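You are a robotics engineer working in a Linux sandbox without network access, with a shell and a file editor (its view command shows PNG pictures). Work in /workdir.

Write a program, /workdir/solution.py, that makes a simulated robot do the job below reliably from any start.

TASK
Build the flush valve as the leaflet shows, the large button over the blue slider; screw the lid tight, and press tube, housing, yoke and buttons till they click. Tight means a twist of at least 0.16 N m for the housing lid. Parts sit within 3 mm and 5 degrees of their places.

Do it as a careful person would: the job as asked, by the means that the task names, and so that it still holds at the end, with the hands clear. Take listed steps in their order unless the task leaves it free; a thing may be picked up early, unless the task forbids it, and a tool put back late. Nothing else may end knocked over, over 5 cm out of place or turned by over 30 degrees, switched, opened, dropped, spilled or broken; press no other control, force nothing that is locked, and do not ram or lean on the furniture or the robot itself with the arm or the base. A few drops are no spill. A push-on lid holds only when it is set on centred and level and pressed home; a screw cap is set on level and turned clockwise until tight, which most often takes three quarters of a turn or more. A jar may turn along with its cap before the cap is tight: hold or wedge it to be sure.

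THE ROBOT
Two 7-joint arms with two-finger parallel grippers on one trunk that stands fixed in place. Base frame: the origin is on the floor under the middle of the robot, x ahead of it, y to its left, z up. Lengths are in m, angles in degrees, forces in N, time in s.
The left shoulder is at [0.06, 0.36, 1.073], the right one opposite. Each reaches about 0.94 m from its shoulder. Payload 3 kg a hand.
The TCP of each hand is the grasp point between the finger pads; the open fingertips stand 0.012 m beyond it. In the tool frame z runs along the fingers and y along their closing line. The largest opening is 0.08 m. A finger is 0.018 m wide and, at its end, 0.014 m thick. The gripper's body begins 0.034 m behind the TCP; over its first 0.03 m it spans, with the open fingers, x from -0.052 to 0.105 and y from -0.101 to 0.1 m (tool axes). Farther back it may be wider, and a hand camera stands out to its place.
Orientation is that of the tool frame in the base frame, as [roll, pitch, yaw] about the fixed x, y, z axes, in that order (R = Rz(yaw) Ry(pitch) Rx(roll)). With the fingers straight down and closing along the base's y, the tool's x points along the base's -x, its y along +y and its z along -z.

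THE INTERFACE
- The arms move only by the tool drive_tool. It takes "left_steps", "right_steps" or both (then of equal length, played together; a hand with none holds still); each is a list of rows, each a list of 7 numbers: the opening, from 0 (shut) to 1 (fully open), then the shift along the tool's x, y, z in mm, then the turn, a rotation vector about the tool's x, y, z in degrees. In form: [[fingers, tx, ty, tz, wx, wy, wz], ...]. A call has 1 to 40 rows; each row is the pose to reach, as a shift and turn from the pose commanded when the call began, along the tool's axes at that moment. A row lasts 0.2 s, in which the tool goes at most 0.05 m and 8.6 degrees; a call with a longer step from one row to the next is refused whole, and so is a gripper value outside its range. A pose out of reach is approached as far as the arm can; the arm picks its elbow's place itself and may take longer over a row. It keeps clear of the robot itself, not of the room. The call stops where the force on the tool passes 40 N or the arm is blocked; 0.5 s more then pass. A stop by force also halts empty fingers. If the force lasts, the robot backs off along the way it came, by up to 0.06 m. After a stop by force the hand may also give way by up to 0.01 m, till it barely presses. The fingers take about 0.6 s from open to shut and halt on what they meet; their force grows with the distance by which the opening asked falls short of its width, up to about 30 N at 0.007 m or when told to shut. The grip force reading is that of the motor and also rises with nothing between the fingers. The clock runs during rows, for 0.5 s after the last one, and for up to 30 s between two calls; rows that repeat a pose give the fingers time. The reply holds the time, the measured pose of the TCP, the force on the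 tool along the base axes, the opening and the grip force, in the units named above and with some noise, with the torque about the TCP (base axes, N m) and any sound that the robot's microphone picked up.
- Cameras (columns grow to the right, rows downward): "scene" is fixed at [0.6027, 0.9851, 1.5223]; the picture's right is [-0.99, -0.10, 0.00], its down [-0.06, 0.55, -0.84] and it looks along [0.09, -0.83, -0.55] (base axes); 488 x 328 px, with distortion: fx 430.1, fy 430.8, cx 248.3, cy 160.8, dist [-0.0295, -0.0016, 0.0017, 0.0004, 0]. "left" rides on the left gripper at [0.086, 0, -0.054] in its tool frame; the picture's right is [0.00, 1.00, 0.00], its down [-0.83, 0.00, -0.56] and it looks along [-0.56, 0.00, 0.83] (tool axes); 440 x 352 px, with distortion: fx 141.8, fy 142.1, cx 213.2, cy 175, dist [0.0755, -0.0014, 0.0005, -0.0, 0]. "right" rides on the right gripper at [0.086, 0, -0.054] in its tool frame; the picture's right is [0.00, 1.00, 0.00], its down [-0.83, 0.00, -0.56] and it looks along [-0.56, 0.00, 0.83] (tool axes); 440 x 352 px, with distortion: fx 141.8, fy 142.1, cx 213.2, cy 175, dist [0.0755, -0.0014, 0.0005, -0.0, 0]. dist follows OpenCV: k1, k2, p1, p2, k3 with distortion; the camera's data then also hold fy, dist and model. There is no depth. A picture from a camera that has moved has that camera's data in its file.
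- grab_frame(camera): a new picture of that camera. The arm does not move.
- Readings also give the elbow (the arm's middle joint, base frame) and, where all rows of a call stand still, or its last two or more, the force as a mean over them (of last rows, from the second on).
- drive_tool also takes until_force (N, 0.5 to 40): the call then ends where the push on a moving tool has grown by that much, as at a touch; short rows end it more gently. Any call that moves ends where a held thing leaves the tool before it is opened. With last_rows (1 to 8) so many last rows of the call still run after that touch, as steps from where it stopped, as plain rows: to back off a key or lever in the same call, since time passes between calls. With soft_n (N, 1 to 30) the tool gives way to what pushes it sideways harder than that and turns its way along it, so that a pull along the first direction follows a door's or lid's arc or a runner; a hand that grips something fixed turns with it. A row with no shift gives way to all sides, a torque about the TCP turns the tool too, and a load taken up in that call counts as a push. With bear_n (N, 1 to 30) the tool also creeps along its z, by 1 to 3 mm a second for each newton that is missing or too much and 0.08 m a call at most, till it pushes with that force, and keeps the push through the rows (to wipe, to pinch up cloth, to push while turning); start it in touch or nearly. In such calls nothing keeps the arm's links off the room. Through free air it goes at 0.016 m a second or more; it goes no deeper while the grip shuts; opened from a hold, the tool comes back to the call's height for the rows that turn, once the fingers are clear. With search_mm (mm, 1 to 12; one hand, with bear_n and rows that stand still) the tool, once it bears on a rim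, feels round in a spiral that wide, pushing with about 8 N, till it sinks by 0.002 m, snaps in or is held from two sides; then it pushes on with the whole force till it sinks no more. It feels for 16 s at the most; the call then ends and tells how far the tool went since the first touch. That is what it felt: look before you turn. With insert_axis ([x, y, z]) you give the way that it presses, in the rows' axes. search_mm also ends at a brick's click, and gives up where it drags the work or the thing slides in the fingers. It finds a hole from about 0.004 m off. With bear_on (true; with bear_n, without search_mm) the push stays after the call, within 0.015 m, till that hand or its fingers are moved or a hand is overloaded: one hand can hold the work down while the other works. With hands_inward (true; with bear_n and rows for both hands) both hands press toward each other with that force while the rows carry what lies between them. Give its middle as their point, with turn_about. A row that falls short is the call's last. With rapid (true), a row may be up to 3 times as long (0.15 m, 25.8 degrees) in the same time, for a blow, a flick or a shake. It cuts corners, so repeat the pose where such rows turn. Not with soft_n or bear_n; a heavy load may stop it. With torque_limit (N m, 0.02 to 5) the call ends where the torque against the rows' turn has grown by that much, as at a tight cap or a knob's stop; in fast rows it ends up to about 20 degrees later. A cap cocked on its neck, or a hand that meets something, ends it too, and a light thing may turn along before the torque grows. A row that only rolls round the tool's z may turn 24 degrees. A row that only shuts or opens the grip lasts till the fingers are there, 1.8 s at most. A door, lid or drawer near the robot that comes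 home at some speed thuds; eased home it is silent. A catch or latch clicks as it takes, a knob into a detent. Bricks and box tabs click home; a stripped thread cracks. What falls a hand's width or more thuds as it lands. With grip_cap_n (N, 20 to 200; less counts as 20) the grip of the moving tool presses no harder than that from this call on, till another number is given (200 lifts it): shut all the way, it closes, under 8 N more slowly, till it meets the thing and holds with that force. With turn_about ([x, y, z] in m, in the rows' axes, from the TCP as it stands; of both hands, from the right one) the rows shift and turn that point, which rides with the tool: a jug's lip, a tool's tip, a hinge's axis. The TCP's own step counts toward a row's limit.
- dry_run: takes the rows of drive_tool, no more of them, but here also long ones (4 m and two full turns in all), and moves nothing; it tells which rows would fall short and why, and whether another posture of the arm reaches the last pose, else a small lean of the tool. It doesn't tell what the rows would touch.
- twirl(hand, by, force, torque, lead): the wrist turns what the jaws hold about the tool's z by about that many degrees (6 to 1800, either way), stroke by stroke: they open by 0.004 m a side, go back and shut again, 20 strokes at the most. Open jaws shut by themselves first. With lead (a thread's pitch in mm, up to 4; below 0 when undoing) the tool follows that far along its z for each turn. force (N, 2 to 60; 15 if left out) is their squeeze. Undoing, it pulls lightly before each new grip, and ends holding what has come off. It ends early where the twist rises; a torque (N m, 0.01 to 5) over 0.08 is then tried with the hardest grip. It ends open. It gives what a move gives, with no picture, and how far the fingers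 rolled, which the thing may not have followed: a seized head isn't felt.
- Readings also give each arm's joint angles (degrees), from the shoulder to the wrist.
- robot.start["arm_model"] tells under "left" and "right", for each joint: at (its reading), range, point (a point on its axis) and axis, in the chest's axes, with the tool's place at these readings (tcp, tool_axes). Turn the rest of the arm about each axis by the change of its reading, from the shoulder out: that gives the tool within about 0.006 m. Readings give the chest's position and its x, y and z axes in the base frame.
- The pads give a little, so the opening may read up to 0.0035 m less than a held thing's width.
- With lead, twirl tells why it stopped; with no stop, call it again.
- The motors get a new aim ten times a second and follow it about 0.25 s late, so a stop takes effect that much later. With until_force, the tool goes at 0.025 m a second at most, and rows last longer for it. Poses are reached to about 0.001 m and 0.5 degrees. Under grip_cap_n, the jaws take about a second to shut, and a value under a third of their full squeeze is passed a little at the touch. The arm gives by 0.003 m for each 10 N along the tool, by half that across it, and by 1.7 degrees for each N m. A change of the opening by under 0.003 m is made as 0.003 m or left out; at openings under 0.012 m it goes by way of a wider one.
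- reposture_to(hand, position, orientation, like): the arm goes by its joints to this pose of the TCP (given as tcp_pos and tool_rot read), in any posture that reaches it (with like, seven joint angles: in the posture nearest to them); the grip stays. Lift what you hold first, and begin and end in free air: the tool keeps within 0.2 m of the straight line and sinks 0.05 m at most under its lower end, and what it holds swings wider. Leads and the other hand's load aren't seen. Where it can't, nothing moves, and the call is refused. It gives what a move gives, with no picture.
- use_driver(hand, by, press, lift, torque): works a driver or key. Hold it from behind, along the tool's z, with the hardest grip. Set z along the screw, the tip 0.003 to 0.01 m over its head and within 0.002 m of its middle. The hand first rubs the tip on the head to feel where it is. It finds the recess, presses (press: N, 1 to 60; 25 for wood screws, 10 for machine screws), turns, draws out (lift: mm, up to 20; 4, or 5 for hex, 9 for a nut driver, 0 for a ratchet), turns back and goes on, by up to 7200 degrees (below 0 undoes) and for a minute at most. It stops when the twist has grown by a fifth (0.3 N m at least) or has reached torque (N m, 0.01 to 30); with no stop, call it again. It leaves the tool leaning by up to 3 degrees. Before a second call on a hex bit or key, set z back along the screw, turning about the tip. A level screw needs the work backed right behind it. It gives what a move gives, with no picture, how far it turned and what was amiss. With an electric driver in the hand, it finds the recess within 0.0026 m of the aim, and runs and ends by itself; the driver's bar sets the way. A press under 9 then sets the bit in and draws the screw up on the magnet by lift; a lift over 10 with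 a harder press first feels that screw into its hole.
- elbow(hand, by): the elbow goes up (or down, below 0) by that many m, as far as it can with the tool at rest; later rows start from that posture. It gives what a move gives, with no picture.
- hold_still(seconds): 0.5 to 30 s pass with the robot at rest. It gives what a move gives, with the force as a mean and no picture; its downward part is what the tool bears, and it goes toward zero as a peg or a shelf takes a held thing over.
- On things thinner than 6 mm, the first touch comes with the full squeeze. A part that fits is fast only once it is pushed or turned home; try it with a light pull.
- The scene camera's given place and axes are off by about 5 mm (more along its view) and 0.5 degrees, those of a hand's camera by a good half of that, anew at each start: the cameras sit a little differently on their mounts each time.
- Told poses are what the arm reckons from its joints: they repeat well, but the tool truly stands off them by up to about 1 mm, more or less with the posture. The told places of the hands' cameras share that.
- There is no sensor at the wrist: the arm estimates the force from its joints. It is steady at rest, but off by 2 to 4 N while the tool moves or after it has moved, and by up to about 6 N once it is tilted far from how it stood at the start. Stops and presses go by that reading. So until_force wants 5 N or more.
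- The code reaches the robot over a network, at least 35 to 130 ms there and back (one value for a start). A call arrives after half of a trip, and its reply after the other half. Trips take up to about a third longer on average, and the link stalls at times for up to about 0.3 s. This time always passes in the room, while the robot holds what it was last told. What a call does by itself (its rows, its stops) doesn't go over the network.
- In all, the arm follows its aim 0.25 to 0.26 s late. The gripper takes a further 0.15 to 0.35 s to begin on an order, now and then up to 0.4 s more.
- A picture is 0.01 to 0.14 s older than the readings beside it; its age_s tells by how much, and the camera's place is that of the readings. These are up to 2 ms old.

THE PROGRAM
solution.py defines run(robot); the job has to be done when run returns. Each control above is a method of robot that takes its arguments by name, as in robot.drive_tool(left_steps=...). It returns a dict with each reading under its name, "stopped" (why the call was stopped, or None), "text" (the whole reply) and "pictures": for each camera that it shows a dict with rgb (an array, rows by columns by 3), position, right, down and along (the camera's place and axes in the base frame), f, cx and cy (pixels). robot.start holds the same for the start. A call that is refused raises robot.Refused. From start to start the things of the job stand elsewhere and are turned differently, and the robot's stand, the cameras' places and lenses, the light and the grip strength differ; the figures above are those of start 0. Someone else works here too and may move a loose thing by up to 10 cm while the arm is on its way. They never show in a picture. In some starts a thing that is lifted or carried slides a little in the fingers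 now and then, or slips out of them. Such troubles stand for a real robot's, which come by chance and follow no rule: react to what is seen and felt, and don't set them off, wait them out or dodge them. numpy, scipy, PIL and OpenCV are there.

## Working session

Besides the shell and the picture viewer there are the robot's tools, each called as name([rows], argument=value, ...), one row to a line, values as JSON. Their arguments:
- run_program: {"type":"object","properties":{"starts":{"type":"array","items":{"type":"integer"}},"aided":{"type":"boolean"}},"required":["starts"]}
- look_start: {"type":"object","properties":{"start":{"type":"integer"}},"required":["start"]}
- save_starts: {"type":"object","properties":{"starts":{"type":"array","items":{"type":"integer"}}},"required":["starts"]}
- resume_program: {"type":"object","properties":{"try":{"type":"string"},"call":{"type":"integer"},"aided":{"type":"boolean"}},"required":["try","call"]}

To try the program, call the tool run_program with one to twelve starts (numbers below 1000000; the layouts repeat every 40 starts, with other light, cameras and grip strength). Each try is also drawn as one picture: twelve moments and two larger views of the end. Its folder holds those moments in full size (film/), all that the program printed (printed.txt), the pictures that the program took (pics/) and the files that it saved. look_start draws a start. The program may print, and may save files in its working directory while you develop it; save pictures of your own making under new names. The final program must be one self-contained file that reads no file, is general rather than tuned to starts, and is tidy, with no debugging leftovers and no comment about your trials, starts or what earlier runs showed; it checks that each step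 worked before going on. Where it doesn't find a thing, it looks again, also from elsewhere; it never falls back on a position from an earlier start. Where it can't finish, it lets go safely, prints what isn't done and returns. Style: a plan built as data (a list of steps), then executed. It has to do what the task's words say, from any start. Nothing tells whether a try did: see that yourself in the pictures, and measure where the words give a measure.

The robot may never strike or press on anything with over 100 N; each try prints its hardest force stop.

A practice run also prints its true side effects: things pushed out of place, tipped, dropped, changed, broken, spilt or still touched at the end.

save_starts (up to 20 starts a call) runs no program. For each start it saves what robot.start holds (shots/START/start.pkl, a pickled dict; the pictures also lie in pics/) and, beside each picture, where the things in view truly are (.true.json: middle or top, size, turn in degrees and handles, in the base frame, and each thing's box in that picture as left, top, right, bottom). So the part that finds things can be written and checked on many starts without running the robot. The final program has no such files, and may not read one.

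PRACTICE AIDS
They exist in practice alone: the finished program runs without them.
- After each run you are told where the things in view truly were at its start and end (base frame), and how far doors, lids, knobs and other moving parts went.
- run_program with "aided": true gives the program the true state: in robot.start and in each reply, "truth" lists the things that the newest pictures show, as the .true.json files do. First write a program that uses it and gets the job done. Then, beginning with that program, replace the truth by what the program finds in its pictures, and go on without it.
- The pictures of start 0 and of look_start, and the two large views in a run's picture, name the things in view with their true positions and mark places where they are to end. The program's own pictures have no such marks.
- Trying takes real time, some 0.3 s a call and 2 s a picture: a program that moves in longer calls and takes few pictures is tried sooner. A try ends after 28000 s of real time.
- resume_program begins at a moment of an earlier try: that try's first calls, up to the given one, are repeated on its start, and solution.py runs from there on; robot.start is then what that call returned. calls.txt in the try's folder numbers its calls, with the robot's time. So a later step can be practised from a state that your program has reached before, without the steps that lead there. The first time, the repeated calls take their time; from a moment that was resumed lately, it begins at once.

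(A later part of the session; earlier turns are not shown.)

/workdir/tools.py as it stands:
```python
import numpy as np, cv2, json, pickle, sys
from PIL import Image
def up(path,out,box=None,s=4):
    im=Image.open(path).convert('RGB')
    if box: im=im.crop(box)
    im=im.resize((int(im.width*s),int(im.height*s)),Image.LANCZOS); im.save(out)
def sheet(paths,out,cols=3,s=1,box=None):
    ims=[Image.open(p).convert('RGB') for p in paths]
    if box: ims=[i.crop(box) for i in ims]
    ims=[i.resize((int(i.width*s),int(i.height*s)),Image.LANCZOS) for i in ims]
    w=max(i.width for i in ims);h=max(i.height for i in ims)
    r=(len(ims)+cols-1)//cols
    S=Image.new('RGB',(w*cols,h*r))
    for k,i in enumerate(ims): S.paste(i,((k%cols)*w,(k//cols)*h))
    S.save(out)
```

View /workdir/tmp/a.png

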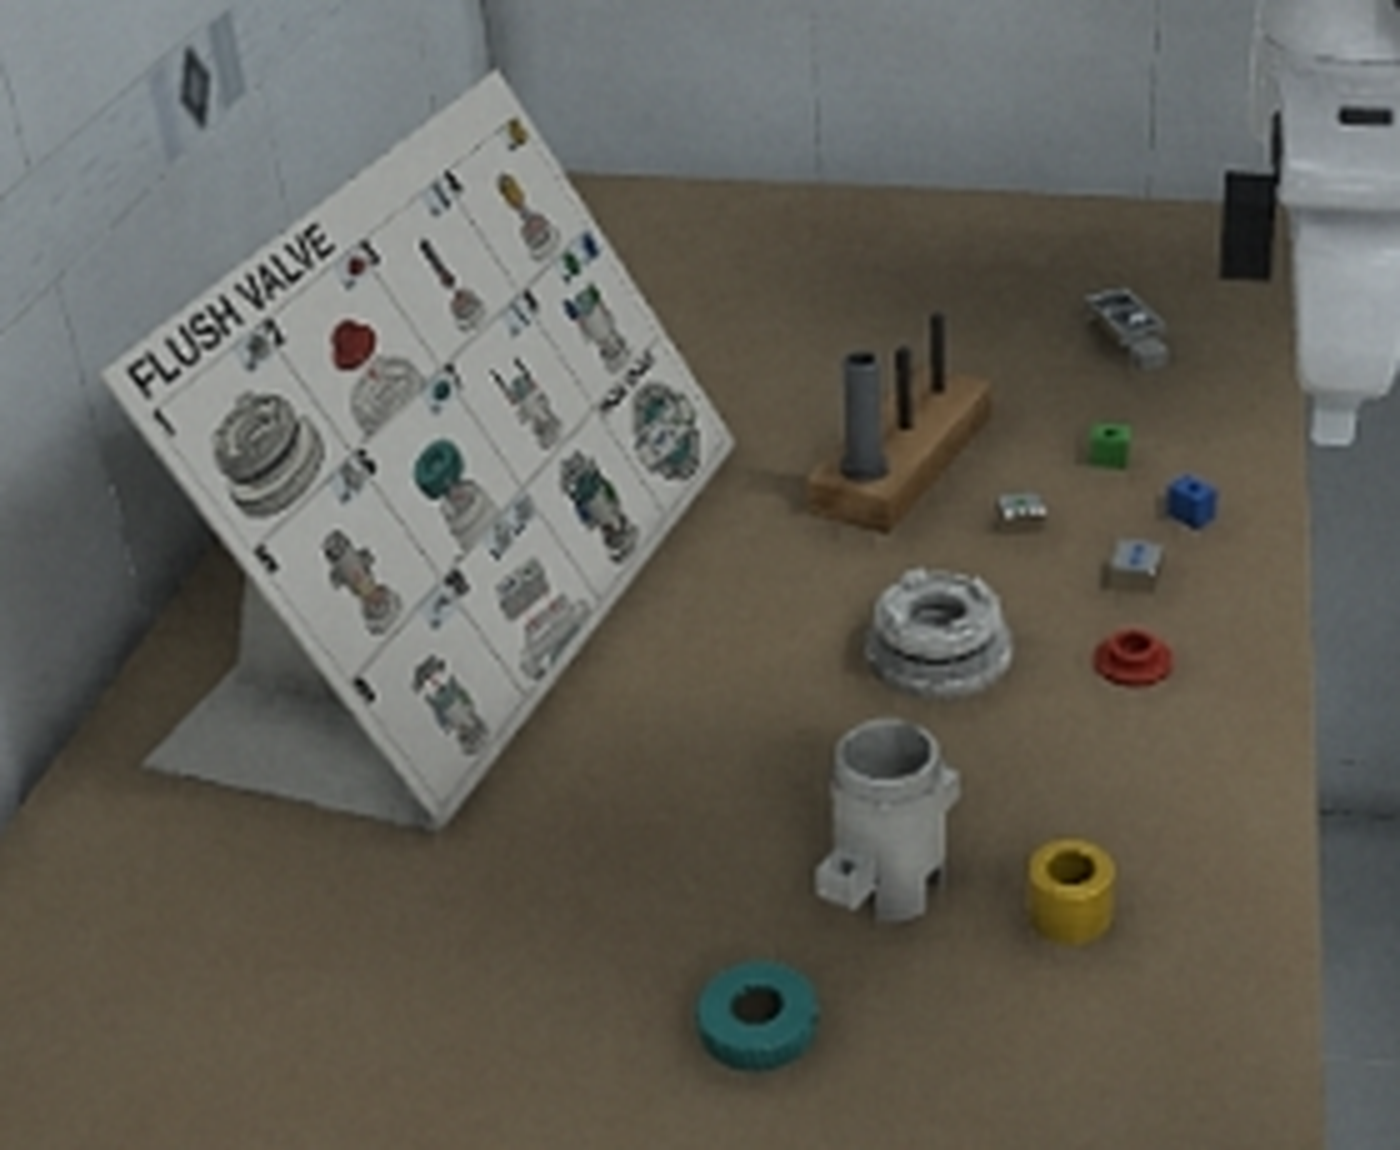

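View /workdir/tmp/b.png

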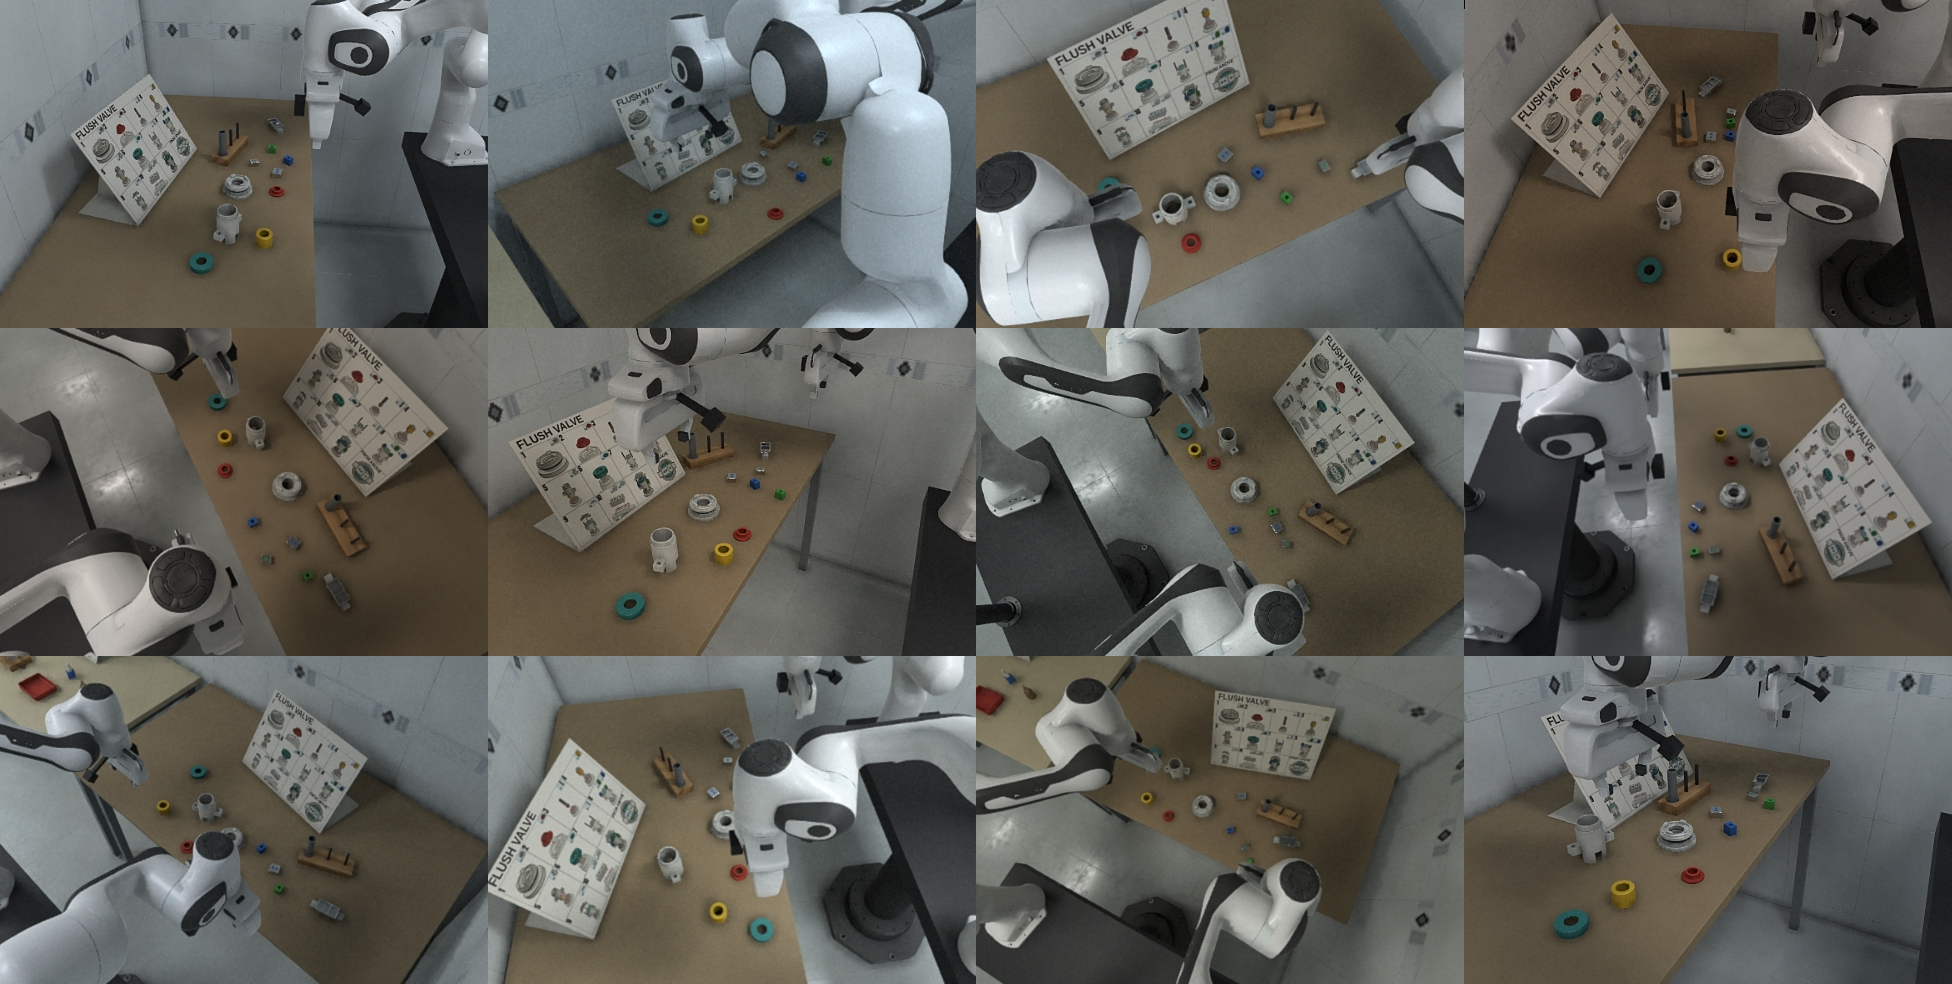

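```bash
cd /workdir; python3 - <<'E'
import json,glob
for i in range(40):
    seen=False
    for c in ['scene','left','right']:
        t=json.load(open(f'/workdir/shots/{i}/pics/000_{c}.true.json'))['things']
        for x in t:
            if x['name']=='leaflet' and not seen: print(i,c,x); seen=True
names=set()
for f in glob.glob('/workdir/shots/*/pics/*.true.json'):
    for x in json.load(open(f))['things']:
        names.add((x['name'],tuple(x['size']),tuple(x['foot_top_z']),tuple(sorted(x.keys()))))
for n in sorted(names): print(n)
import pickle
for i in range(40):
    s=pickle.load(open(f'shots/{i}/start.pkl','rb'))
    p=s['pictures']
    print(i,s['left_tcp_pos'],s['right_tcp_pos'],s['right_tool_rot'],s['chest position'],p['scene']['position'],p['scene']['f'],p['scene']['rgb'].shape,p['left']['f'],p['left']['rgb'].shape,p['right']['f'],p['right']['dist'])
E
```

```text
('button yoke', (0.1, 0.036, 0.025), (0.74, 0.765), ('box', 'centre', 'foot_top_z', 'name', 'size', 'tilt', 'yaw'))
('button yoke', (0.1, 0.036, 0.025), (0.74, 0.765), ('centre', 'foot_top_z', 'name', 'size', 'tilt', 'yaw'))
('guide post', (0.008, 0.008, 0.08), (0.748, 0.828), ('box', 'centre', 'foot_top_z', 'name', 'size', 'tilt', 'yaw'))
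('guide post', (0.008, 0.008, 0.08), (0.748, 0.828), ('centre', 'foot_top_z', 'name', 'size', 'tilt', 'yaw'))
('housing lid', (0.058, 0.058, 0.016), (0.74, 0.756), ('box', 'centre', 'foot_top_z', 'name', 'size', 'tilt', 'yaw'))
('housing lid', (0.058, 0.058, 0.016), (0.74, 0.756), ('centre', 'foot_top_z', 'name', 'size', 'tilt', 'yaw'))
('large push button', (0.032, 0.029, 0.018), (0.74, 0.758), ('box', 'centre', 'foot_top_z', 'name', 'size', 'tilt', 'yaw'))
('large push button', (0.032, 0.029, 0.018), (0.74, 0.758), ('centre', 'foot_top_z', 'name', 'size', 'tilt', 'yaw'))
('level slider', (0.02, 0.026, 0.024), (0.74, 0.764), ('box', 'centre', 'foot_top_z', 'name', 'size', 'tilt', 'yaw'))
('level slider', (0.02, 0.026, 0.024), (0.74, 0.764), ('centre', 'foot_top_z', 'name', 'size', 'tilt', 'yaw'))
('lift tube', (0.032, 0.032, 0.096), (0.756, 0.852), ('box', 'centre', 'foot_top_z', 'name', 'size', 'tilt', 'yaw'))
('lift tube', (0.032, 0.032, 0.096), (0.756, 0.852), ('centre', 'foot_top_z', 'name', 'size', 'tilt', 'yaw'))
('post stand', (0.17, 0.06, 0.028), (0.74, 0.768), ('box', 'centre', 'foot_top_z', 'name', 'size', 'tilt', 'yaw'))
('ring float', (0.044, 0.044, 0.034), (0.74, 0.774), ('box', 'centre', 'foot_top_z', 'name', 'size', 'tilt', 'yaw'))
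('ring float', (0.044, 0.044, 0.034), (0.74, 0.774), ('centre', 'foot_top_z', 'name', 'size', 'tilt', 'yaw'))
('small push button', (0.021, 0.029, 0.018), (0.74, 0.758), ('box', 'centre', 'foot_top_z', 'name', 'size', 'tilt', 'yaw'))
('small push button', (0.021, 0.029, 0.018), (0.74, 0.758), ('centre', 'foot_top_z', 'name', 'size', 'tilt', 'yaw'))
('valve housing', (0.101, 0.058, 0.09), (0.74, 0.83), ('box', 'centre', 'foot_top_z', 'name', 'size', 'tilt', 'yaw'))
('valve housing', (0.101, 0.058, 0.09), (0.74, 0.83), ('centre', 'foot_top_z', 'name', 'size', 'tilt', 'yaw'))
('valve leaflet', (0.42, 0.193, 0.265), (0.74, 1.005), ('box', 'centre', 'foot_top_z', 'name', 'size', 'tilt', 'yaw'))
('valve seal', (0.048, 0.048, 0.016), (0.74, 0.756), ('box', 'centre', 'foot_top_z', 'name', 'size', 'tilt', 'yaw'))
('valve seal', (0.048, 0.048, 0.016), (0.74, 0.756), ('centre', 'foot_top_z', 'name', 'size', 'tilt', 'yaw'))
('valve seat', (0.088, 0.088, 0.043), (0.74, 0.783), ('box', 'centre', 'foot_top_z', 'name', 'size', 'tilt', 'yaw'))
('valve seat', (0.088, 0.088, 0.043), (0.74, 0.783), ('centre', 'foot_top_z', 'name', 'size', 'tilt', 'yaw'))
0 [0.5382, 0.1319, 1.0631] [0.4622, -0.3312, 1.0031] [-179.9, 0.0, -180.0] [-0.0001, 0.0001, 1.073] [0.6027 0.9851 1.5223] 430.1 (328, 488, 3) 141.8 (352, 440, 3) 141.8 [ 0.0755 -0.0014  0.0005 -0.      0.    ]
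1 [0.6389, 0.2183, 1.0415] [0.5773, -0.3192, 1.0435] [-180.0, 0.0, 180.0] [-0.0001, -0.0001, 1.073] [-0.0683  0.7361  1.54  ] 430.1 (328, 488, 3) 141.8 (352, 440, 3) 141.8 [ 0.0755 -0.0014  0.0005 -0.      0.    ]
2 [0.6315, 0.1972, 1.0753] [0.5446, -0.3954, 0.9928] [179.9, -0.1, 179.8] [0.0002, -0.0001, 1.0731] [0.4196 0.0418 1.768 ] 430.1 (328, 488, 3) 141.8 (352, 440, 3) 141.8 [ 0.0755 -0.0014  0.0005 -0.      0.    ]
3 [0.5906, 0.1902, 1.0271] [0.4571, -0.264, 1.0438] [180.0, 0.0, 180.0] [-0.0002, 0.0001, 1.0729] [0.6314 0.4483 1.5918] 357.9 (328, 488, 3) 141.8 (352, 440, 3) 141.8 [ 0.0755 -0.0014  0.0005 -0.      0.    ]
4 [0.641, 0.154, 1.0316] [0.4261, -0.2974, 1.0615] [-180.0, 0.0, 179.9] [0.0, 0.0, 1.0728] [ 0.4741 -0.3562  1.7303] 345.9 (328, 488, 3) 141.8 (352, 440, 3) 141.8 [ 0.0755 -0.0014  0.0005 -0.      0.    ]
5 [0.637, 0.1656, 1.0784] [0.5191, -0.3724, 1.0337] [180.0, 0.0, 180.0] [-0.0, 0.0, 1.0728] [0.2756 0.6271 1.3731] 366.2 (328, 488, 3) 141.8 (352, 440, 3) 141.8 [ 0.0755 -0.0014  0.0005 -0.      0.    ]
6 [0.5991, 0.128, 1.0649] [0.478, -0.3646, 1.0367] [179.9, 0.0, 179.9] [-0.0, 0.0001, 1.0729] [ 0.4401 -0.2981  1.7977] 323.8 (328, 488, 3) 141.8 (352, 440, 3) 141.8 [ 0.0755 -0.0014  0.0005 -0.      0.    ]
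7 [0.4784, 0.079, 1.0178] [0.4624, -0.256, 1.075] [180.0, 0.0, 180.0] [-0.0002, -0.0001, 1.0731] [ 0.5615 -0.6433  1.6125] 317.9 (328, 488, 3) 141.8 (352, 440, 3) 141.8 [ 0.0755 -0.0014  0.0005 -0.      0.    ]
8 [0.5148, 0.1604, 1.0338] [0.4127, -0.3174, 1.0013] [180.0, 0.0, -180.0] [-0.0001, -0.0, 1.073] [ 0.1438 -0.6382  1.9291] 430.1 (328, 488, 3) 141.8 (352, 440, 3) 141.8 [ 0.0755 -0.0014  0.0005 -0.      0.    ]
9 [0.617, 0.1708, 1.0407] [0.4451, -0.2638, 1.0418] [179.9, 0.1, 179.9] [-0.0, 0.0001, 1.0728] [0.7018 0.5034 1.6828] 372.7 (328, 488, 3) 141.8 (352, 440, 3) 141.8 [ 0.0755 -0.0014  0.0005 -0.      0.    ]
10 [0.628, 0.1106, 1.0824] [0.4893, -0.3897, 1.0365] [-180.0, 0.0, -180.0] [0.0001, -0.0, 1.0729] [ 0.4138 -0.292   1.7771] 269.9 (328, 488, 3) 141.8 (352, 440, 3) 141.8 [ 0.0755 -0.0014  0.0005 -0.      0.    ]
11 [0.6627, 0.1676, 0.9911] [0.5631, -0.2978, 0.9886] [-180.0, 0.0, 179.9] [0.0001, -0.0, 1.073] [0.2296 0.6736 1.278 ] 430.1 (328, 488, 3) 141.8 (352, 440, 3) 141.8 [ 0.0755 -0.0014  0.0005 -0.      0.    ]
12 [0.6712, 0.1411, 1.0852] [0.4432, -0.334, 0.9876] [180.0, 0.0, 179.9] [-0.0002, 0.0003, 1.073] [ 0.3801 -0.3068  1.8008] 414.7 (328, 488, 3) 141.8 (352, 440, 3) 141.8 [ 0.0755 -0.0014  0.0005 -0.      0.    ]
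13 [0.598, 0.1516, 1.0581] [0.4511, -0.3497, 1.0002] [-179.8, -0.1, 179.8] [-0.0002, -0.0, 1.0729] [0.5833 0.5468 1.4919] 328.6 (328, 488, 3) 141.8 (352, 440, 3) 141.8 [ 0.0755 -0.0014  0.0005 -0.      0.    ]
14 [0.6061, 0.137, 1.0191] [0.455, -0.2794, 1.0577] [180.0, 0.0, 179.9] [-0.0001, -0.0, 1.0729] [0.4367 1.0032 1.5379] 430.1 (328, 488, 3) 141.8 (352, 440, 3) 141.8 [ 0.0755 -0.0014  0.0005 -0.      0.    ]
15 [0.6442, 0.1904, 1.0805] [0.5581, -0.2781, 1.039] [-180.0, 0.1, 180.0] [-0.0001, -0.0001, 1.0731] [0.3362 0.1021 1.7425] 421.7 (328, 488, 3) 141.8 (352, 440, 3) 141.8 [ 0.0755 -0.0014  0.0005 -0.      0.    ]
16 [0.6173, 0.1963, 1.0331] [0.5184, -0.2691, 1.0617] [-180.0, 0.0, 180.0] [-0.0001, -0.0001, 1.0732] [ 0.6197 -0.6354  1.6415] 283.1 (328, 488, 3) 141.8 (352, 440, 3) 141.8 [ 0.0755 -0.0014  0.0005 -0.      0.    ]
17 [0.6521, 0.1793, 1.0821] [0.5373, -0.3598, 1.0559] [179.9, -0.1, -180.0] [-0.0001, 0.0001, 1.0731] [ 0.5428 -0.3791  1.7647] 378.0 (328, 488, 3) 141.8 (352, 440, 3) 141.8 [ 0.0755 -0.0014  0.0005 -0.      0.    ]
18 [0.6757, 0.1811, 1.0437] [0.6056, -0.3471, 1.0708] [-180.0, 0.0, -179.9] [-0.0, 0.0001, 1.0732] [0.1584 0.7018 1.1387] 430.1 (328, 488, 3) 141.8 (352, 440, 3) 141.8 [ 0.0755 -0.0014  0.0005 -0.      0.    ]
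19 [0.6625, 0.1291, 0.9894] [0.5135, -0.3188, 1.0] [180.0, 0.0, 180.0] [-0.0001, 0.0001, 1.0729] [ 0.5227 -0.1489  1.7779] 412.6 (328, 488, 3) 141.8 (352, 440, 3) 141.8 [ 0.0755 -0.0014  0.0005 -0.      0.    ]
20 [0.6163, 0.1727, 1.0593] [0.5116, -0.3943, 1.0439] [-180.0, -0.1, 180.0] [-0.0003, 0.0003, 1.0729] [ 0.4266 -0.1133  1.7694] 320.1 (328, 488, 3) 141.8 (352, 440, 3) 141.8 [ 0.0755 -0.0014  0.0005 -0.      0.    ]
21 [0.6183, 0.2126, 1.0499] [0.4847, -0.2526, 1.0215] [180.0, 0.0, 180.0] [-0.0, 0.0, 1.073] [ 0.5042 -0.1269  1.8096] 399.0 (328, 488, 3) 141.8 (352, 440, 3) 141.8 [ 0.0755 -0.0014  0.0005 -0.      0.    ]
22 [0.625, 0.1343, 1.0804] [0.4804, -0.2993, 0.9913] [180.0, 0.0, 179.9] [-0.0, -0.0, 1.073] [ 0.4848 -0.3911  1.7347] 308.3 (328, 488, 3) 141.8 (352, 440, 3) 141.8 [ 0.0755 -0.0014  0.0005 -0.      0.    ]
23 [0.6005, 0.1711, 0.9925] [0.3093, -0.6984, 0.9993] [-179.9, 0.1, 180.0] [-0.0002, -0.0, 1.073] [0.2302 0.7766 1.1054] 430.1 (328, 488, 3) 141.8 (352, 440, 3) 141.8 [ 0.0755 -0.0014  0.0005 -0.      0.    ]
24 [0.6256, 0.1216, 1.0126] [0.5493, -0.4105, 1.0218] [-180.0, -0.1, -179.9] [-0.0, 0.0001, 1.0728] [ 0.5395 -0.2595  1.7726] 371.3 (328, 488, 3) 141.8 (352, 440, 3) 141.8 [ 0.0755 -0.0014  0.0005 -0.      0.    ]
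25 [0.4789, 0.0771, 0.9958] [0.5667, -0.3264, 1.0209] [180.0, 0.0, 179.9] [0.0001, -0.0001, 1.0729] [0.4733 0.4043 1.621 ] 346.5 (328, 488, 3) 141.8 (352, 440, 3) 141.8 [ 0.0755 -0.0014  0.0005 -0.      0.    ]
26 [0.6483, 0.1502, 1.0612] [0.5196, -0.3975, 1.0526] [-180.0, 0.0, -180.0] [-0.0, 0.0001, 1.073] [ 0.4786 -0.2384  1.7629] 377.5 (328, 488, 3) 141.8 (352, 440, 3) 141.8 [ 0.0755 -0.0014  0.0005 -0.      0.    ]
27 [0.5552, 0.1216, 1.0297] [0.4695, -0.3951, 1.0101] [-180.0, 0.0, 180.0] [0.0002, -0.0001, 1.0731] [ 0.3647 -0.1435  1.7406] 430.1 (328, 488, 3) 141.8 (352, 440, 3) 141.8 [ 0.0755 -0.0014  0.0005 -0.      0.    ]
28 [0.4799, 0.0699, 1.0459] [0.5704, -0.3594, 1.066] [180.0, 0.0, 179.9] [0.0001, 0.0, 1.0731] [0.4239 0.5352 1.4743] 368.6 (328, 488, 3) 141.8 (352, 440, 3) 141.8 [ 0.0755 -0.0014  0.0005 -0.      0.    ]
29 [0.5682, 0.1509, 0.9866] [0.437, -0.3413, 1.0575] [-180.0, 0.0, -180.0] [-0.0001, -0.0001, 1.0728] [-7.9600e-02 -1.0000e-04  1.5155e+00] 260.4 (328, 488, 3) 141.8 (352, 440, 3) 141.8 [ 0.0755 -0.0014  0.0005 -0.      0.    ]
30 [0.4071, 0.052, 1.0783] [0.5804, -0.3292, 1.02] [-180.0, 0.0, -180.0] [-0.0001, -0.0, 1.0729] [0.3307 0.4984 1.5159] 338.9 (328, 488, 3) 141.8 (352, 440, 3) 141.8 [ 0.0755 -0.0014  0.0005 -0.      0.    ]
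31 [0.4791, 0.0753, 1.0132] [0.5275, -0.3358, 1.0421] [-180.0, 0.1, -180.0] [0.0, 0.0002, 1.073] [0.3117 0.5905 1.3665] 359.3 (328, 488, 3) 141.8 (352, 440, 3) 141.8 [ 0.0755 -0.0014  0.0005 -0.      0.    ]
32 [0.5377, 0.1385, 1.0912] [0.4844, -0.3615, 1.0631] [180.0, -0.1, -179.9] [0.0001, -0.0001, 1.0729] [0.3021 0.6991 1.283 ] 430.1 (328, 488, 3) 141.8 (352, 440, 3) 141.8 [ 0.0755 -0.0014  0.0005 -0.      0.    ]
33 [0.4061, 0.0579, 1.085] [0.5819, -0.3661, 1.0209] [-180.0, 0.0, -180.0] [0.0001, 0.0001, 1.0731] [0.5405 0.4277 1.6839] 317.7 (328, 488, 3) 141.8 (352, 440, 3) 141.8 [ 0.0755 -0.0014  0.0005 -0.      0.    ]
34 [0.6556, 0.1345, 1.032] [0.4752, -0.2921, 1.0703] [180.0, 0.0, -180.0] [0.0001, 0.0001, 1.0732] [ 0.4514 -0.2836  1.7411] 351.0 (328, 488, 3) 141.8 (352, 440, 3) 141.8 [ 0.0755 -0.0014  0.0005 -0.      0.    ]
35 [0.5321, 0.1496, 0.9866] [0.5518, -0.4033, 1.0408] [180.0, 0.1, 179.9] [0.0, -0.0, 1.073] [ 0.5215 -0.2121  1.7715] 370.2 (328, 488, 3) 141.8 (352, 440, 3) 141.8 [ 0.0755 -0.0014  0.0005 -0.      0.    ]
36 [0.54, 0.1195, 1.0891] [0.5321, -0.3093, 1.0462] [-180.0, 0.0, 180.0] [0.0, 0.0001, 1.073] [ 0.4739 -0.1896  1.8479] 333.2 (328, 488, 3) 141.8 (352, 440, 3) 141.8 [ 0.0755 -0.0014  0.0005 -0.      0.    ]
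37 [0.5749, 0.1509, 1.0057] [0.5489, -0.411, 1.0942] [180.0, 0.0, 180.0] [0.0, -0.0, 1.0729] [0.3238 0.5238 1.9299] 430.1 (328, 488, 3) 141.8 (352, 440, 3) 141.8 [ 0.0755 -0.0014  0.0005 -0.      0.    ]
38 [0.6132, 0.1219, 0.9982] [0.3227, -0.6871, 0.9921] [-180.0, 0.0, -180.0] [-0.0001, -0.0001, 1.0732] [ 0.0296 -0.5769  1.6864] 430.1 (328, 488, 3) 141.8 (352, 440, 3) 141.8 [ 0.0755 -0.0014  0.0005 -0.      0.    ]
39 [0.5009, 0.1425, 1.0714] [0.54, -0.4195, 1.0173] [-180.0, 0.0, 179.9] [0.0002, -0.0001, 1.073] [ 0.3085 -0.2039  2.0343] 430.1 (328, 488, 3) 141.8 (352, 440, 3) 141.8 [ 0.0755 -0.0014  0.0005 -0.      0.    ]
```

```bash
cd /workdir; python3 - <<'E'
import json,glob
for i in range(40):
    seen=False
    for c in ['scene','left','right']:
        t=json.load(open(f'/workdir/shots/{i}/pics/000_{c}.true.json'))['things']
        for x in t:
            if 'leaflet' in x['name'] and not seen: print(i,c,x); seen=True
for x in json.load(open(f'/workdir/shots/15/pics/000_scene.true.json'))['things']: print(x)
E
python3 -c "
from tools import *
sheet([f'shots/{i}/pics/000_scene.png' for i in range(12,40)],'tmp/b.png',6,0.7)
up('shots/2/pics/000_scene.png','tmp/a.png',(60,0,420,270),5)
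"
```

```text
4 scene {'name': 'valve leaflet', 'centre': [0.998, -0.005, 0.873], 'size': [0.42, 0.193, 0.265], 'yaw': -82.0, 'tilt': 0, 'foot_top_z': [0.74, 1.005], 'box': [283, -10, 449, 169]}
11 scene {'name': 'valve leaflet', 'centre': [0.965, -0.2, 0.873], 'size': [0.42, 0.193, 0.265], 'yaw': -90.0, 'tilt': 0, 'foot_top_z': [0.74, 1.005], 'box': [75, 32, 229, 174]}
15 scene {'name': 'valve leaflet', 'centre': [0.96, 0.006, 0.873], 'size': [0.42, 0.193, 0.265], 'yaw': -89.0, 'tilt': 0, 'foot_top_z': [0.74, 1.005], 'box': [24, 20, 232, 181]}
18 scene {'name': 'valve leaflet', 'centre': [1.035, 0.045, 0.873], 'size': [0.42, 0.193, 0.265], 'yaw': -99.0, 'tilt': 0, 'foot_top_z': [0.74, 1.005], 'box': [-2, 70, 198, 221]}
20 scene {'name': 'valve leaflet', 'centre': [0.957, 0.051, 0.873], 'size': [0.42, 0.193, 0.265], 'yaw': -86.0, 'tilt': 0, 'foot_top_z': [0.74, 1.005], 'box': [172, -10, 322, 88]}
{'name': 'valve seat', 'centre': [0.738, -0.047, 0.761], 'size': [0.088, 0.088, 0.043], 'yaw': -104.0, 'tilt': 0, 'foot_top_z': [0.74, 0.783], 'box': [191, 170, 226, 204]}
{'name': 'valve seal', 'centre': [0.627, -0.048, 0.748], 'size': [0.048, 0.048, 0.016], 'yaw': -125.0, 'tilt': 0, 'foot_top_z': [0.74, 0.756], 'box': [223, 213, 242, 232]}
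{'name': 'ring float', 'centre': [0.629, 0.156, 0.757], 'size': [0.044, 0.044, 0.034], 'yaw': -92.0, 'tilt': 0, 'foot_top_z': [0.74, 0.774], 'box': [162, 258, 170, 277]}
{'name': 'guide post', 'centre': [0.792, -0.319, 0.788], 'size': [0.008, 0.008, 0.08], 'yaw': -102.0, 'tilt': 0, 'foot_top_z': [0.748, 0.828], 'box': [280, 104, 286, 119]}
{'name': 'level slider', 'centre': [0.655, -0.156, 0.752], 'size': [0.02, 0.026, 0.024], 'yaw': -126.0, 'tilt': 0, 'foot_top_z': [0.74, 0.764], 'box': [258, 183, 266, 196]}
{'name': 'guide post', 'centre': [0.78, -0.372, 0.788], 'size': [0.008, 0.008, 0.08], 'yaw': -102.0, 'tilt': 0, 'foot_top_z': [0.748, 0.828], 'box': [298, 97, 304, 113]}
{'name': 'level slider', 'centre': [0.651, -0.307, 0.752], 'size': [0.02, 0.026, 0.024], 'yaw': -67.0, 'tilt': 0, 'foot_top_z': [0.74, 0.764], 'box': [303, 153, 315, 168]}
{'name': 'lift tube', 'centre': [0.805, -0.258, 0.804], 'size': [0.032, 0.032, 0.096], 'yaw': -102.0, 'tilt': 0, 'foot_top_z': [0.756, 0.852], 'box': [255, 104, 267, 130]}
{'name': 'valve housing', 'centre': [0.732, 0.097, 0.785], 'size': [0.101, 0.058, 0.09], 'yaw': -69.0, 'tilt': 0, 'foot_top_z': [0.74, 0.83], 'box': [164, 197, 176, 224]}
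{'name': 'housing lid', 'centre': [0.695, 0.28, 0.748], 'size': [0.058, 0.058, 0.016], 'yaw': -111.0, 'tilt': 0, 'foot_top_z': [0.74, 0.756], 'box': [88, 275, 110, 288]}
{'name': 'button yoke', 'centre': [0.578, -0.412, 0.752], 'size': [0.1, 0.036, 0.025], 'yaw': -87.0, 'tilt': 0, 'foot_top_z': [0.74, 0.765], 'box': [341, 155, 361, 176]}
{'name': 'large push button', 'centre': [0.734, -0.191, 0.749], 'size': [0.032, 0.029, 0.018], 'yaw': -94.0, 'tilt': 0, 'foot_top_z': [0.74, 0.758], 'box': [247, 152, 263, 168]}
{'name': 'small push button', 'centre': [0.809, -0.169, 0.749], 'size': [0.021, 0.029, 0.018], 'yaw': -125.0, 'tilt': 0, 'foot_top_z': [0.74, 0.758], 'box': [229, 137, 237, 149]}
{'name': 'post stand', 'centre': [0.793, -0.315, 0.754], 'size': [0.17, 0.06, 0.028], 'yaw': -102.0, 'tilt': 0, 'foot_top_z': [0.74, 0.768], 'box': [247, 101, 314, 142]}
{'name': 'valve leaflet', 'centre': [0.96, 0.006, 0.873], 'size': [0.42, 0.193, 0.265], 'yaw': -89.0, 'tilt': 0, 'foot_top_z': [0.74, 1.005], 'box': [24, 20, 232, 181]}
```

View /workdir/tmp/a.png

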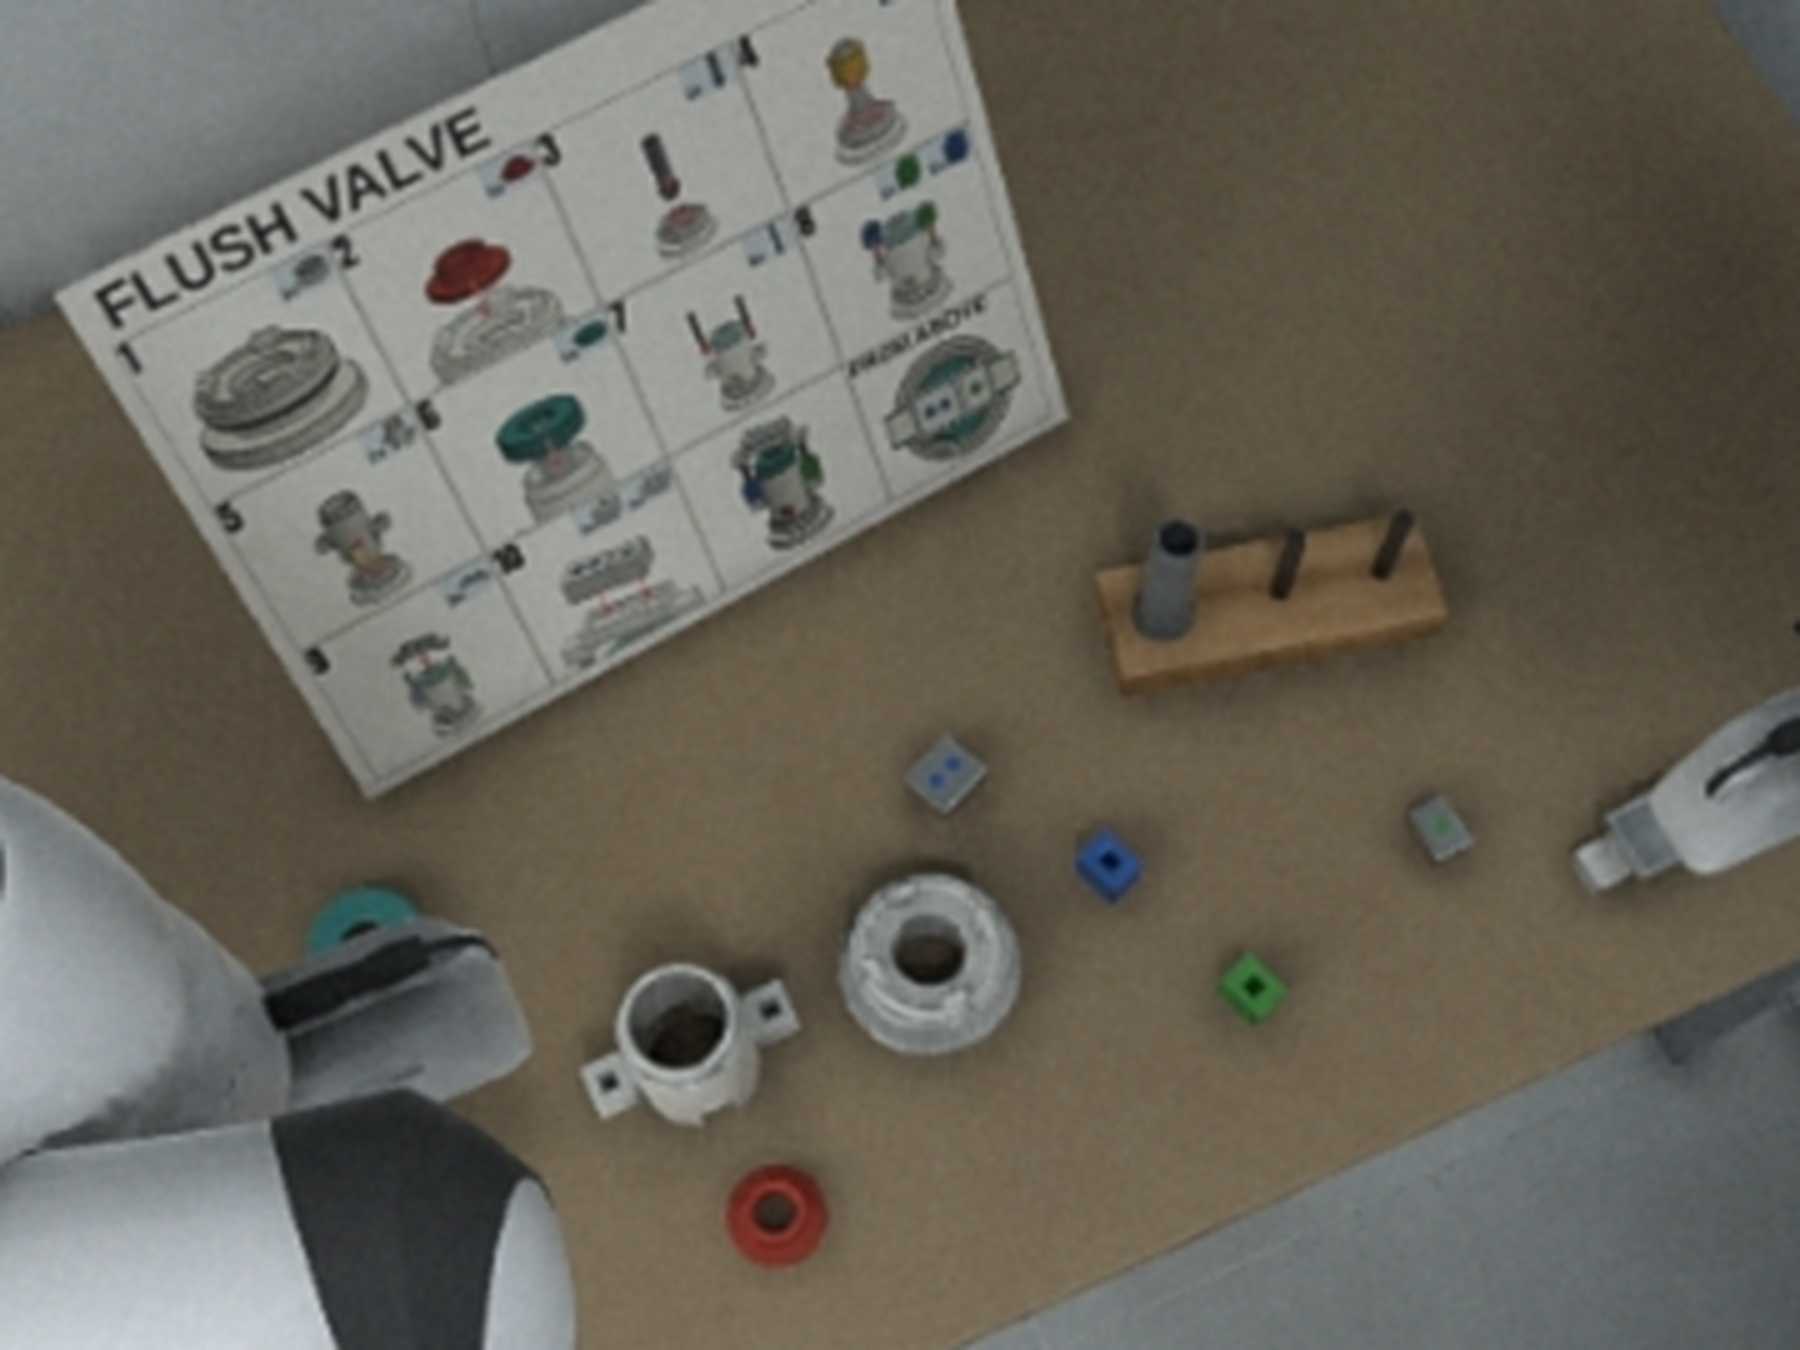

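```bash
cd /workdir; cat > explib.py <<'E'
import numpy as np, cv2, pickle, time
from scipy.spatial.transform import Rotation as Rot
CAM_P=np.array([0.086,0,-0.054])
def rot(rpy): return Rot.from_euler('xyz',rpy,degrees=True).as_matrix()
def Rz(a): return rot([0,0,a])
def Ry(a): return rot([0,a,0])
def Rx(a): return rot([a,0,0])
DOWN=np.diag([-1.,1,-1])
def down(yaw=0,pitch=0): return Rz(yaw)@Ry(-pitch)@DOWN
CAM_ALONG=np.array([-0.5613,0,0.8276])
class Bot:
    def __init__(s,robot):
        s.r=robot; s.last=robot.start; s.open={h:min(1,robot.start[h+'_grip_width']/0.08) for h in('left','right')}; s.n=0
        s.truth=robot.start.get('truth')
    def note(s,rep):
        if 'left_tcp_pos' in rep or 'right_tcp_pos' in rep:
            s.last={**s.last,**rep}
        if rep.get('truth'): s.truth=rep['truth']
        return rep
    def pose(s,h): return np.array(s.last[h+'_tcp_pos']),rot(s.last[h+'_tool_rot'])
    def rows(s,h,p,R,step=0.045,ang=8,g=None):
        p0,R0=s.pose(h)
        if R is None: R=R0
        d=R0.T@(np.array(p)-p0); w=Rot.from_matrix(R0.T@R).as_rotvec(degrees=True)
        n=max(1,int(np.ceil(max(np.linalg.norm(d)/step,np.linalg.norm(w)/ang))))
        g=s.open[h] if g is None else g
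        return [[g,*(d*1000*k/n),*(w*k/n)] for k in range(1,n+1)]
    def goto(s,h,p,R=None,step=0.045,g=None,**kw):
        rows=s.rows(h,p,R,step,g=g)
        if g is not None: s.open[h]=g
        if len(rows)>39:
            s.note(s.r.drive_tool(**{h+'_steps':[[float(x) for x in r] for r in rows[:39]]},**kw)); return s.goto(h,p,R,step,g,**kw)
        rows.append(rows[-1])
        rep=s.note(s.r.drive_tool(**{h+'_steps':[[float(x) for x in r] for r in rows]},**kw))
        e=np.array(p)-s.pose(h)[0]
        if rep['stopped'] or np.linalg.norm(e)>0.003: print('goto',h,np.round(p,4),'stopped',rep['stopped'],'err',np.round(e,4))
        return rep
    def grip(s,h,g,**kw):
        s.open[h]=g
        return s.note(s.r.drive_tool(**{h+'_steps':[[g,0,0,0,0,0,0]]},**kw))
    def snap(s,cam,name=None):
        rep=s.note(s.r.grab_frame(camera=cam)); pic=rep['pictures'][cam]
        if name:
            pickle.dump(dict(pic=pic,last={k:v for k,v in s.last.items() if k!='pictures'},truth=rep.get('truth')),open(name+'.pkl','wb'))
        return pic
    def aim(s,h,target,dist,R,**kw):
        cam=np.array(target)-dist*(R@CAM_ALONG)
        return s.goto(h,cam-R@CAM_P,R,**kw)
E
cat > e1.py <<'E'
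def run(robot):
    b=Bot(robot)
    print([m for m in dir(robot) if not m.startswith('_')])
    print(robot.start.get('truth'))
    b.goto('right',[0.45,-0.45,1.05],down())
    up=np.array([np.sin(np.radians(35)),0,np.cos(np.radians(35))])
    o=np.array([0.8635,0.006,0.74])
    R=down(0,20)
    r=b.aim('left',o+up*0.17,0.30,R,g=1.0); print(r['text'])
    b.snap('left','all')
    for j,v in enumerate([0.24,0.15,0.065]):
        for i,y in enumerate([0.15,0.05,-0.05,-0.15]):
            t=o+up*v+[0,y,0]
            if j==2: R=down(0,5)
            d=0.135 if j<2 else 0.17
            b.aim('left',t,d,R)
            b.snap('left',f'p{j}{i}')
E
cat explib.py e1.py > solution.py
```

```text
(no output)
```

run_program(starts=[15], aided=true)

```text
start 15: the program ran to its end; ended at 16 s after 27 calls; force stops 0; side effects: none; picture: runs/003_start15/film.png
truly, at the start (base frame, m): valve seat middle [0.738, -0.047, 0.761], turned -104.0 degrees; valve seal middle [0.627, -0.048, 0.748], turned -125.0 degrees; ring float middle [0.629, 0.156, 0.757], turned -92.0 degrees; guide post middle [0.792, -0.319, 0.788], turned -102.0 degrees; level slider middle [0.655, -0.156, 0.752], turned -126.0 degrees; guide post middle [0.78, -0.372, 0.788], turned -102.0 degrees; level slider middle [0.651, -0.307, 0.752], turned -67.0 degrees; lift tube middle [0.805, -0.258, 0.804], turned -102.0 degrees; valve housing middle [0.732, 0.097, 0.785], turned -69.0 degrees; housing lid middle [0.695, 0.28, 0.748], turned -111.0 degrees; button yoke middle [0.578, -0.412, 0.752], turned -87.0 degrees; large push button middle [0.734, -0.191, 0.749], turned -94.0 degrees; small push button middle [0.809, -0.169, 0.749], turned -125.0 degrees; post stand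 middle [0.793, -0.315, 0.754], turned -102.0 degrees; valve leaflet middle [0.96, 0.006, 0.873], turned -89.0 degrees
truly, at the end (base frame, m): valve seat middle [0.738, -0.047, 0.761], turned -104.0 degrees; valve seal middle [0.627, -0.048, 0.748], turned -125.0 degrees; ring float middle [0.629, 0.156, 0.757], turned -92.0 degrees; guide post middle [0.792, -0.319, 0.788], turned -102.0 degrees; level slider middle [0.655, -0.156, 0.752], turned -126.0 degrees; guide post middle [0.78, -0.372, 0.788], turned -102.0 degrees; level slider middle [0.651, -0.307, 0.752], turned -67.0 degrees; lift tube middle [0.805, -0.258, 0.804], turned -102.0 degrees; valve housing middle [0.732, 0.097, 0.785], turned -69.0 degrees; button yoke middle [0.578, -0.412, 0.752], turned -87.0 degrees; large push button middle [0.734, -0.191, 0.749], turned -94.0 degrees; small push button middle [0.809, -0.169, 0.749], turned -125.0 degrees; valve leaflet middle [0.96, 0.006, 0.873], turned -89.0 degrees
, 'yaw': -111.0, 'tilt': 0, 'foot_top_z': [0.74, 0.756]}, {'name': 'button yoke', 'centre': [0.578, -0.412, 0.752], 'size': [0.1, 0.036, 0.025], 'yaw': -87.0, 'tilt': 0, 'foot_top_z': [0.74, 0.765]}, {'name': 'large push button', 'centre': [0.734, -0.191, 0.749], 'size': [0.032, 0.029, 0.018], 'yaw': -94.0, 'tilt': 0, 'foot_top_z': [0.74, 0.758]}, {'name': 'small push button', 'centre': [0.809, -0.169, 0.749], 'size': [0.021, 0.029, 0.018], 'yaw': -125.0, 'tilt': 0, 'foot_top_z': [0.74, 0.758]}, {'name': 'post stand', 'centre': [0.793, -0.315, 0.754], 'size': [0.17, 0.06, 0.028], 'yaw': -102.0, 'tilt': 0, 'foot_top_z': [0.74, 0.768]}, {'name': 'valve leaflet', 'centre': [0.96, 0.006, 0.873], 'size': [0.42, 0.193, 0.265], 'yaw': -89.0, 'tilt': 0, 'foot_top_z': [0.74, 1.005]}]
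clock: 3.9
left_tcp_pos: [0.8172, 0.0066, 1.0337]
left_tool_rot: [180.0, 20.0, 179.9]
left_wrist_force: [0.3, -1.6, 1.0]
left_wrist_torque: [0.2, 0.18, -0.13]
left_grip_width: 0.08
left_grip_force: 0.0
left_joint angles: [24.9, 50.2, 3.2, 53.3, -13.1, 59.1, 31.5]
left_elbow: [0.3259, 0.231, 1.2119]
right_tcp_pos: [0.4497, -0.4495, 1.0499]
right_tool_rot: [-180.0, 0.1, 179.9]
right_wrist_force: [0.8, 0.4, 1.3]
right_wrist_torque: [0.1, 0.12, -0.12]
right_grip_width: 0.08
right_grip_force: 0.1
right_joint angles: [-4.8, -24.8, -7.8, 147.2, -3.8, 57.3, -9.8]
right_elbow: [0.0009, -0.366, 1.3939]
left joints allow a turn about the tool's z of: [250.0, -90.0]
chest position: [-0.0001, -0.0002, 1.0731]
chest axes: [[1.0, -0.0001, 0.0], [0.0001, 1.0, 0.0001], [0.0, -0.0001, 1.0]]
goto left [0.991  0.156  0.9943] stopped None err [ 0.1324  0.1114 -0.0295]
goto left [0.991  0.056  0.9943] stopped None err [ 0.1316  0.0103 -0.0289]
goto left [ 0.991  -0.044   0.9943] stopped None err [ 0.1317 -0.0896 -0.0287]
goto left [ 0.991  -0.144   0.9943] stopped None err [ 0.1317 -0.1886 -0.0284]
goto left [0.9394 0.156  0.9206] stopped None err [ 0.072   0.0963 -0.0885]
goto left [0.9394 0.056  0.9206] stopped None err [ 0.0717 -0.0039 -0.0872]
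goto left [ 0.9394 -0.044   0.9206] stopped None err [ 0.0715 -0.1025 -0.0849]
goto left [ 0.9394 -0.144   0.9206] stopped None err [ 0.0721 -0.2004 -0.0839]
goto left [0.8838 0.156  0.8788] stopped None err [ 0.0146  0.0797 -0.1016]
goto left [0.8838 0.056  0.8788] stopped None err [ 0.0157 -0.0195 -0.1007]
goto left [ 0.8838 -0.044   0.8788] stopped None err [ 0.0164 -0.1185 -0.0976]
goto left [ 0.8838 -0.144   0.8788] stopped None err [ 0.0176 -0.2167 -0.096 ]
```

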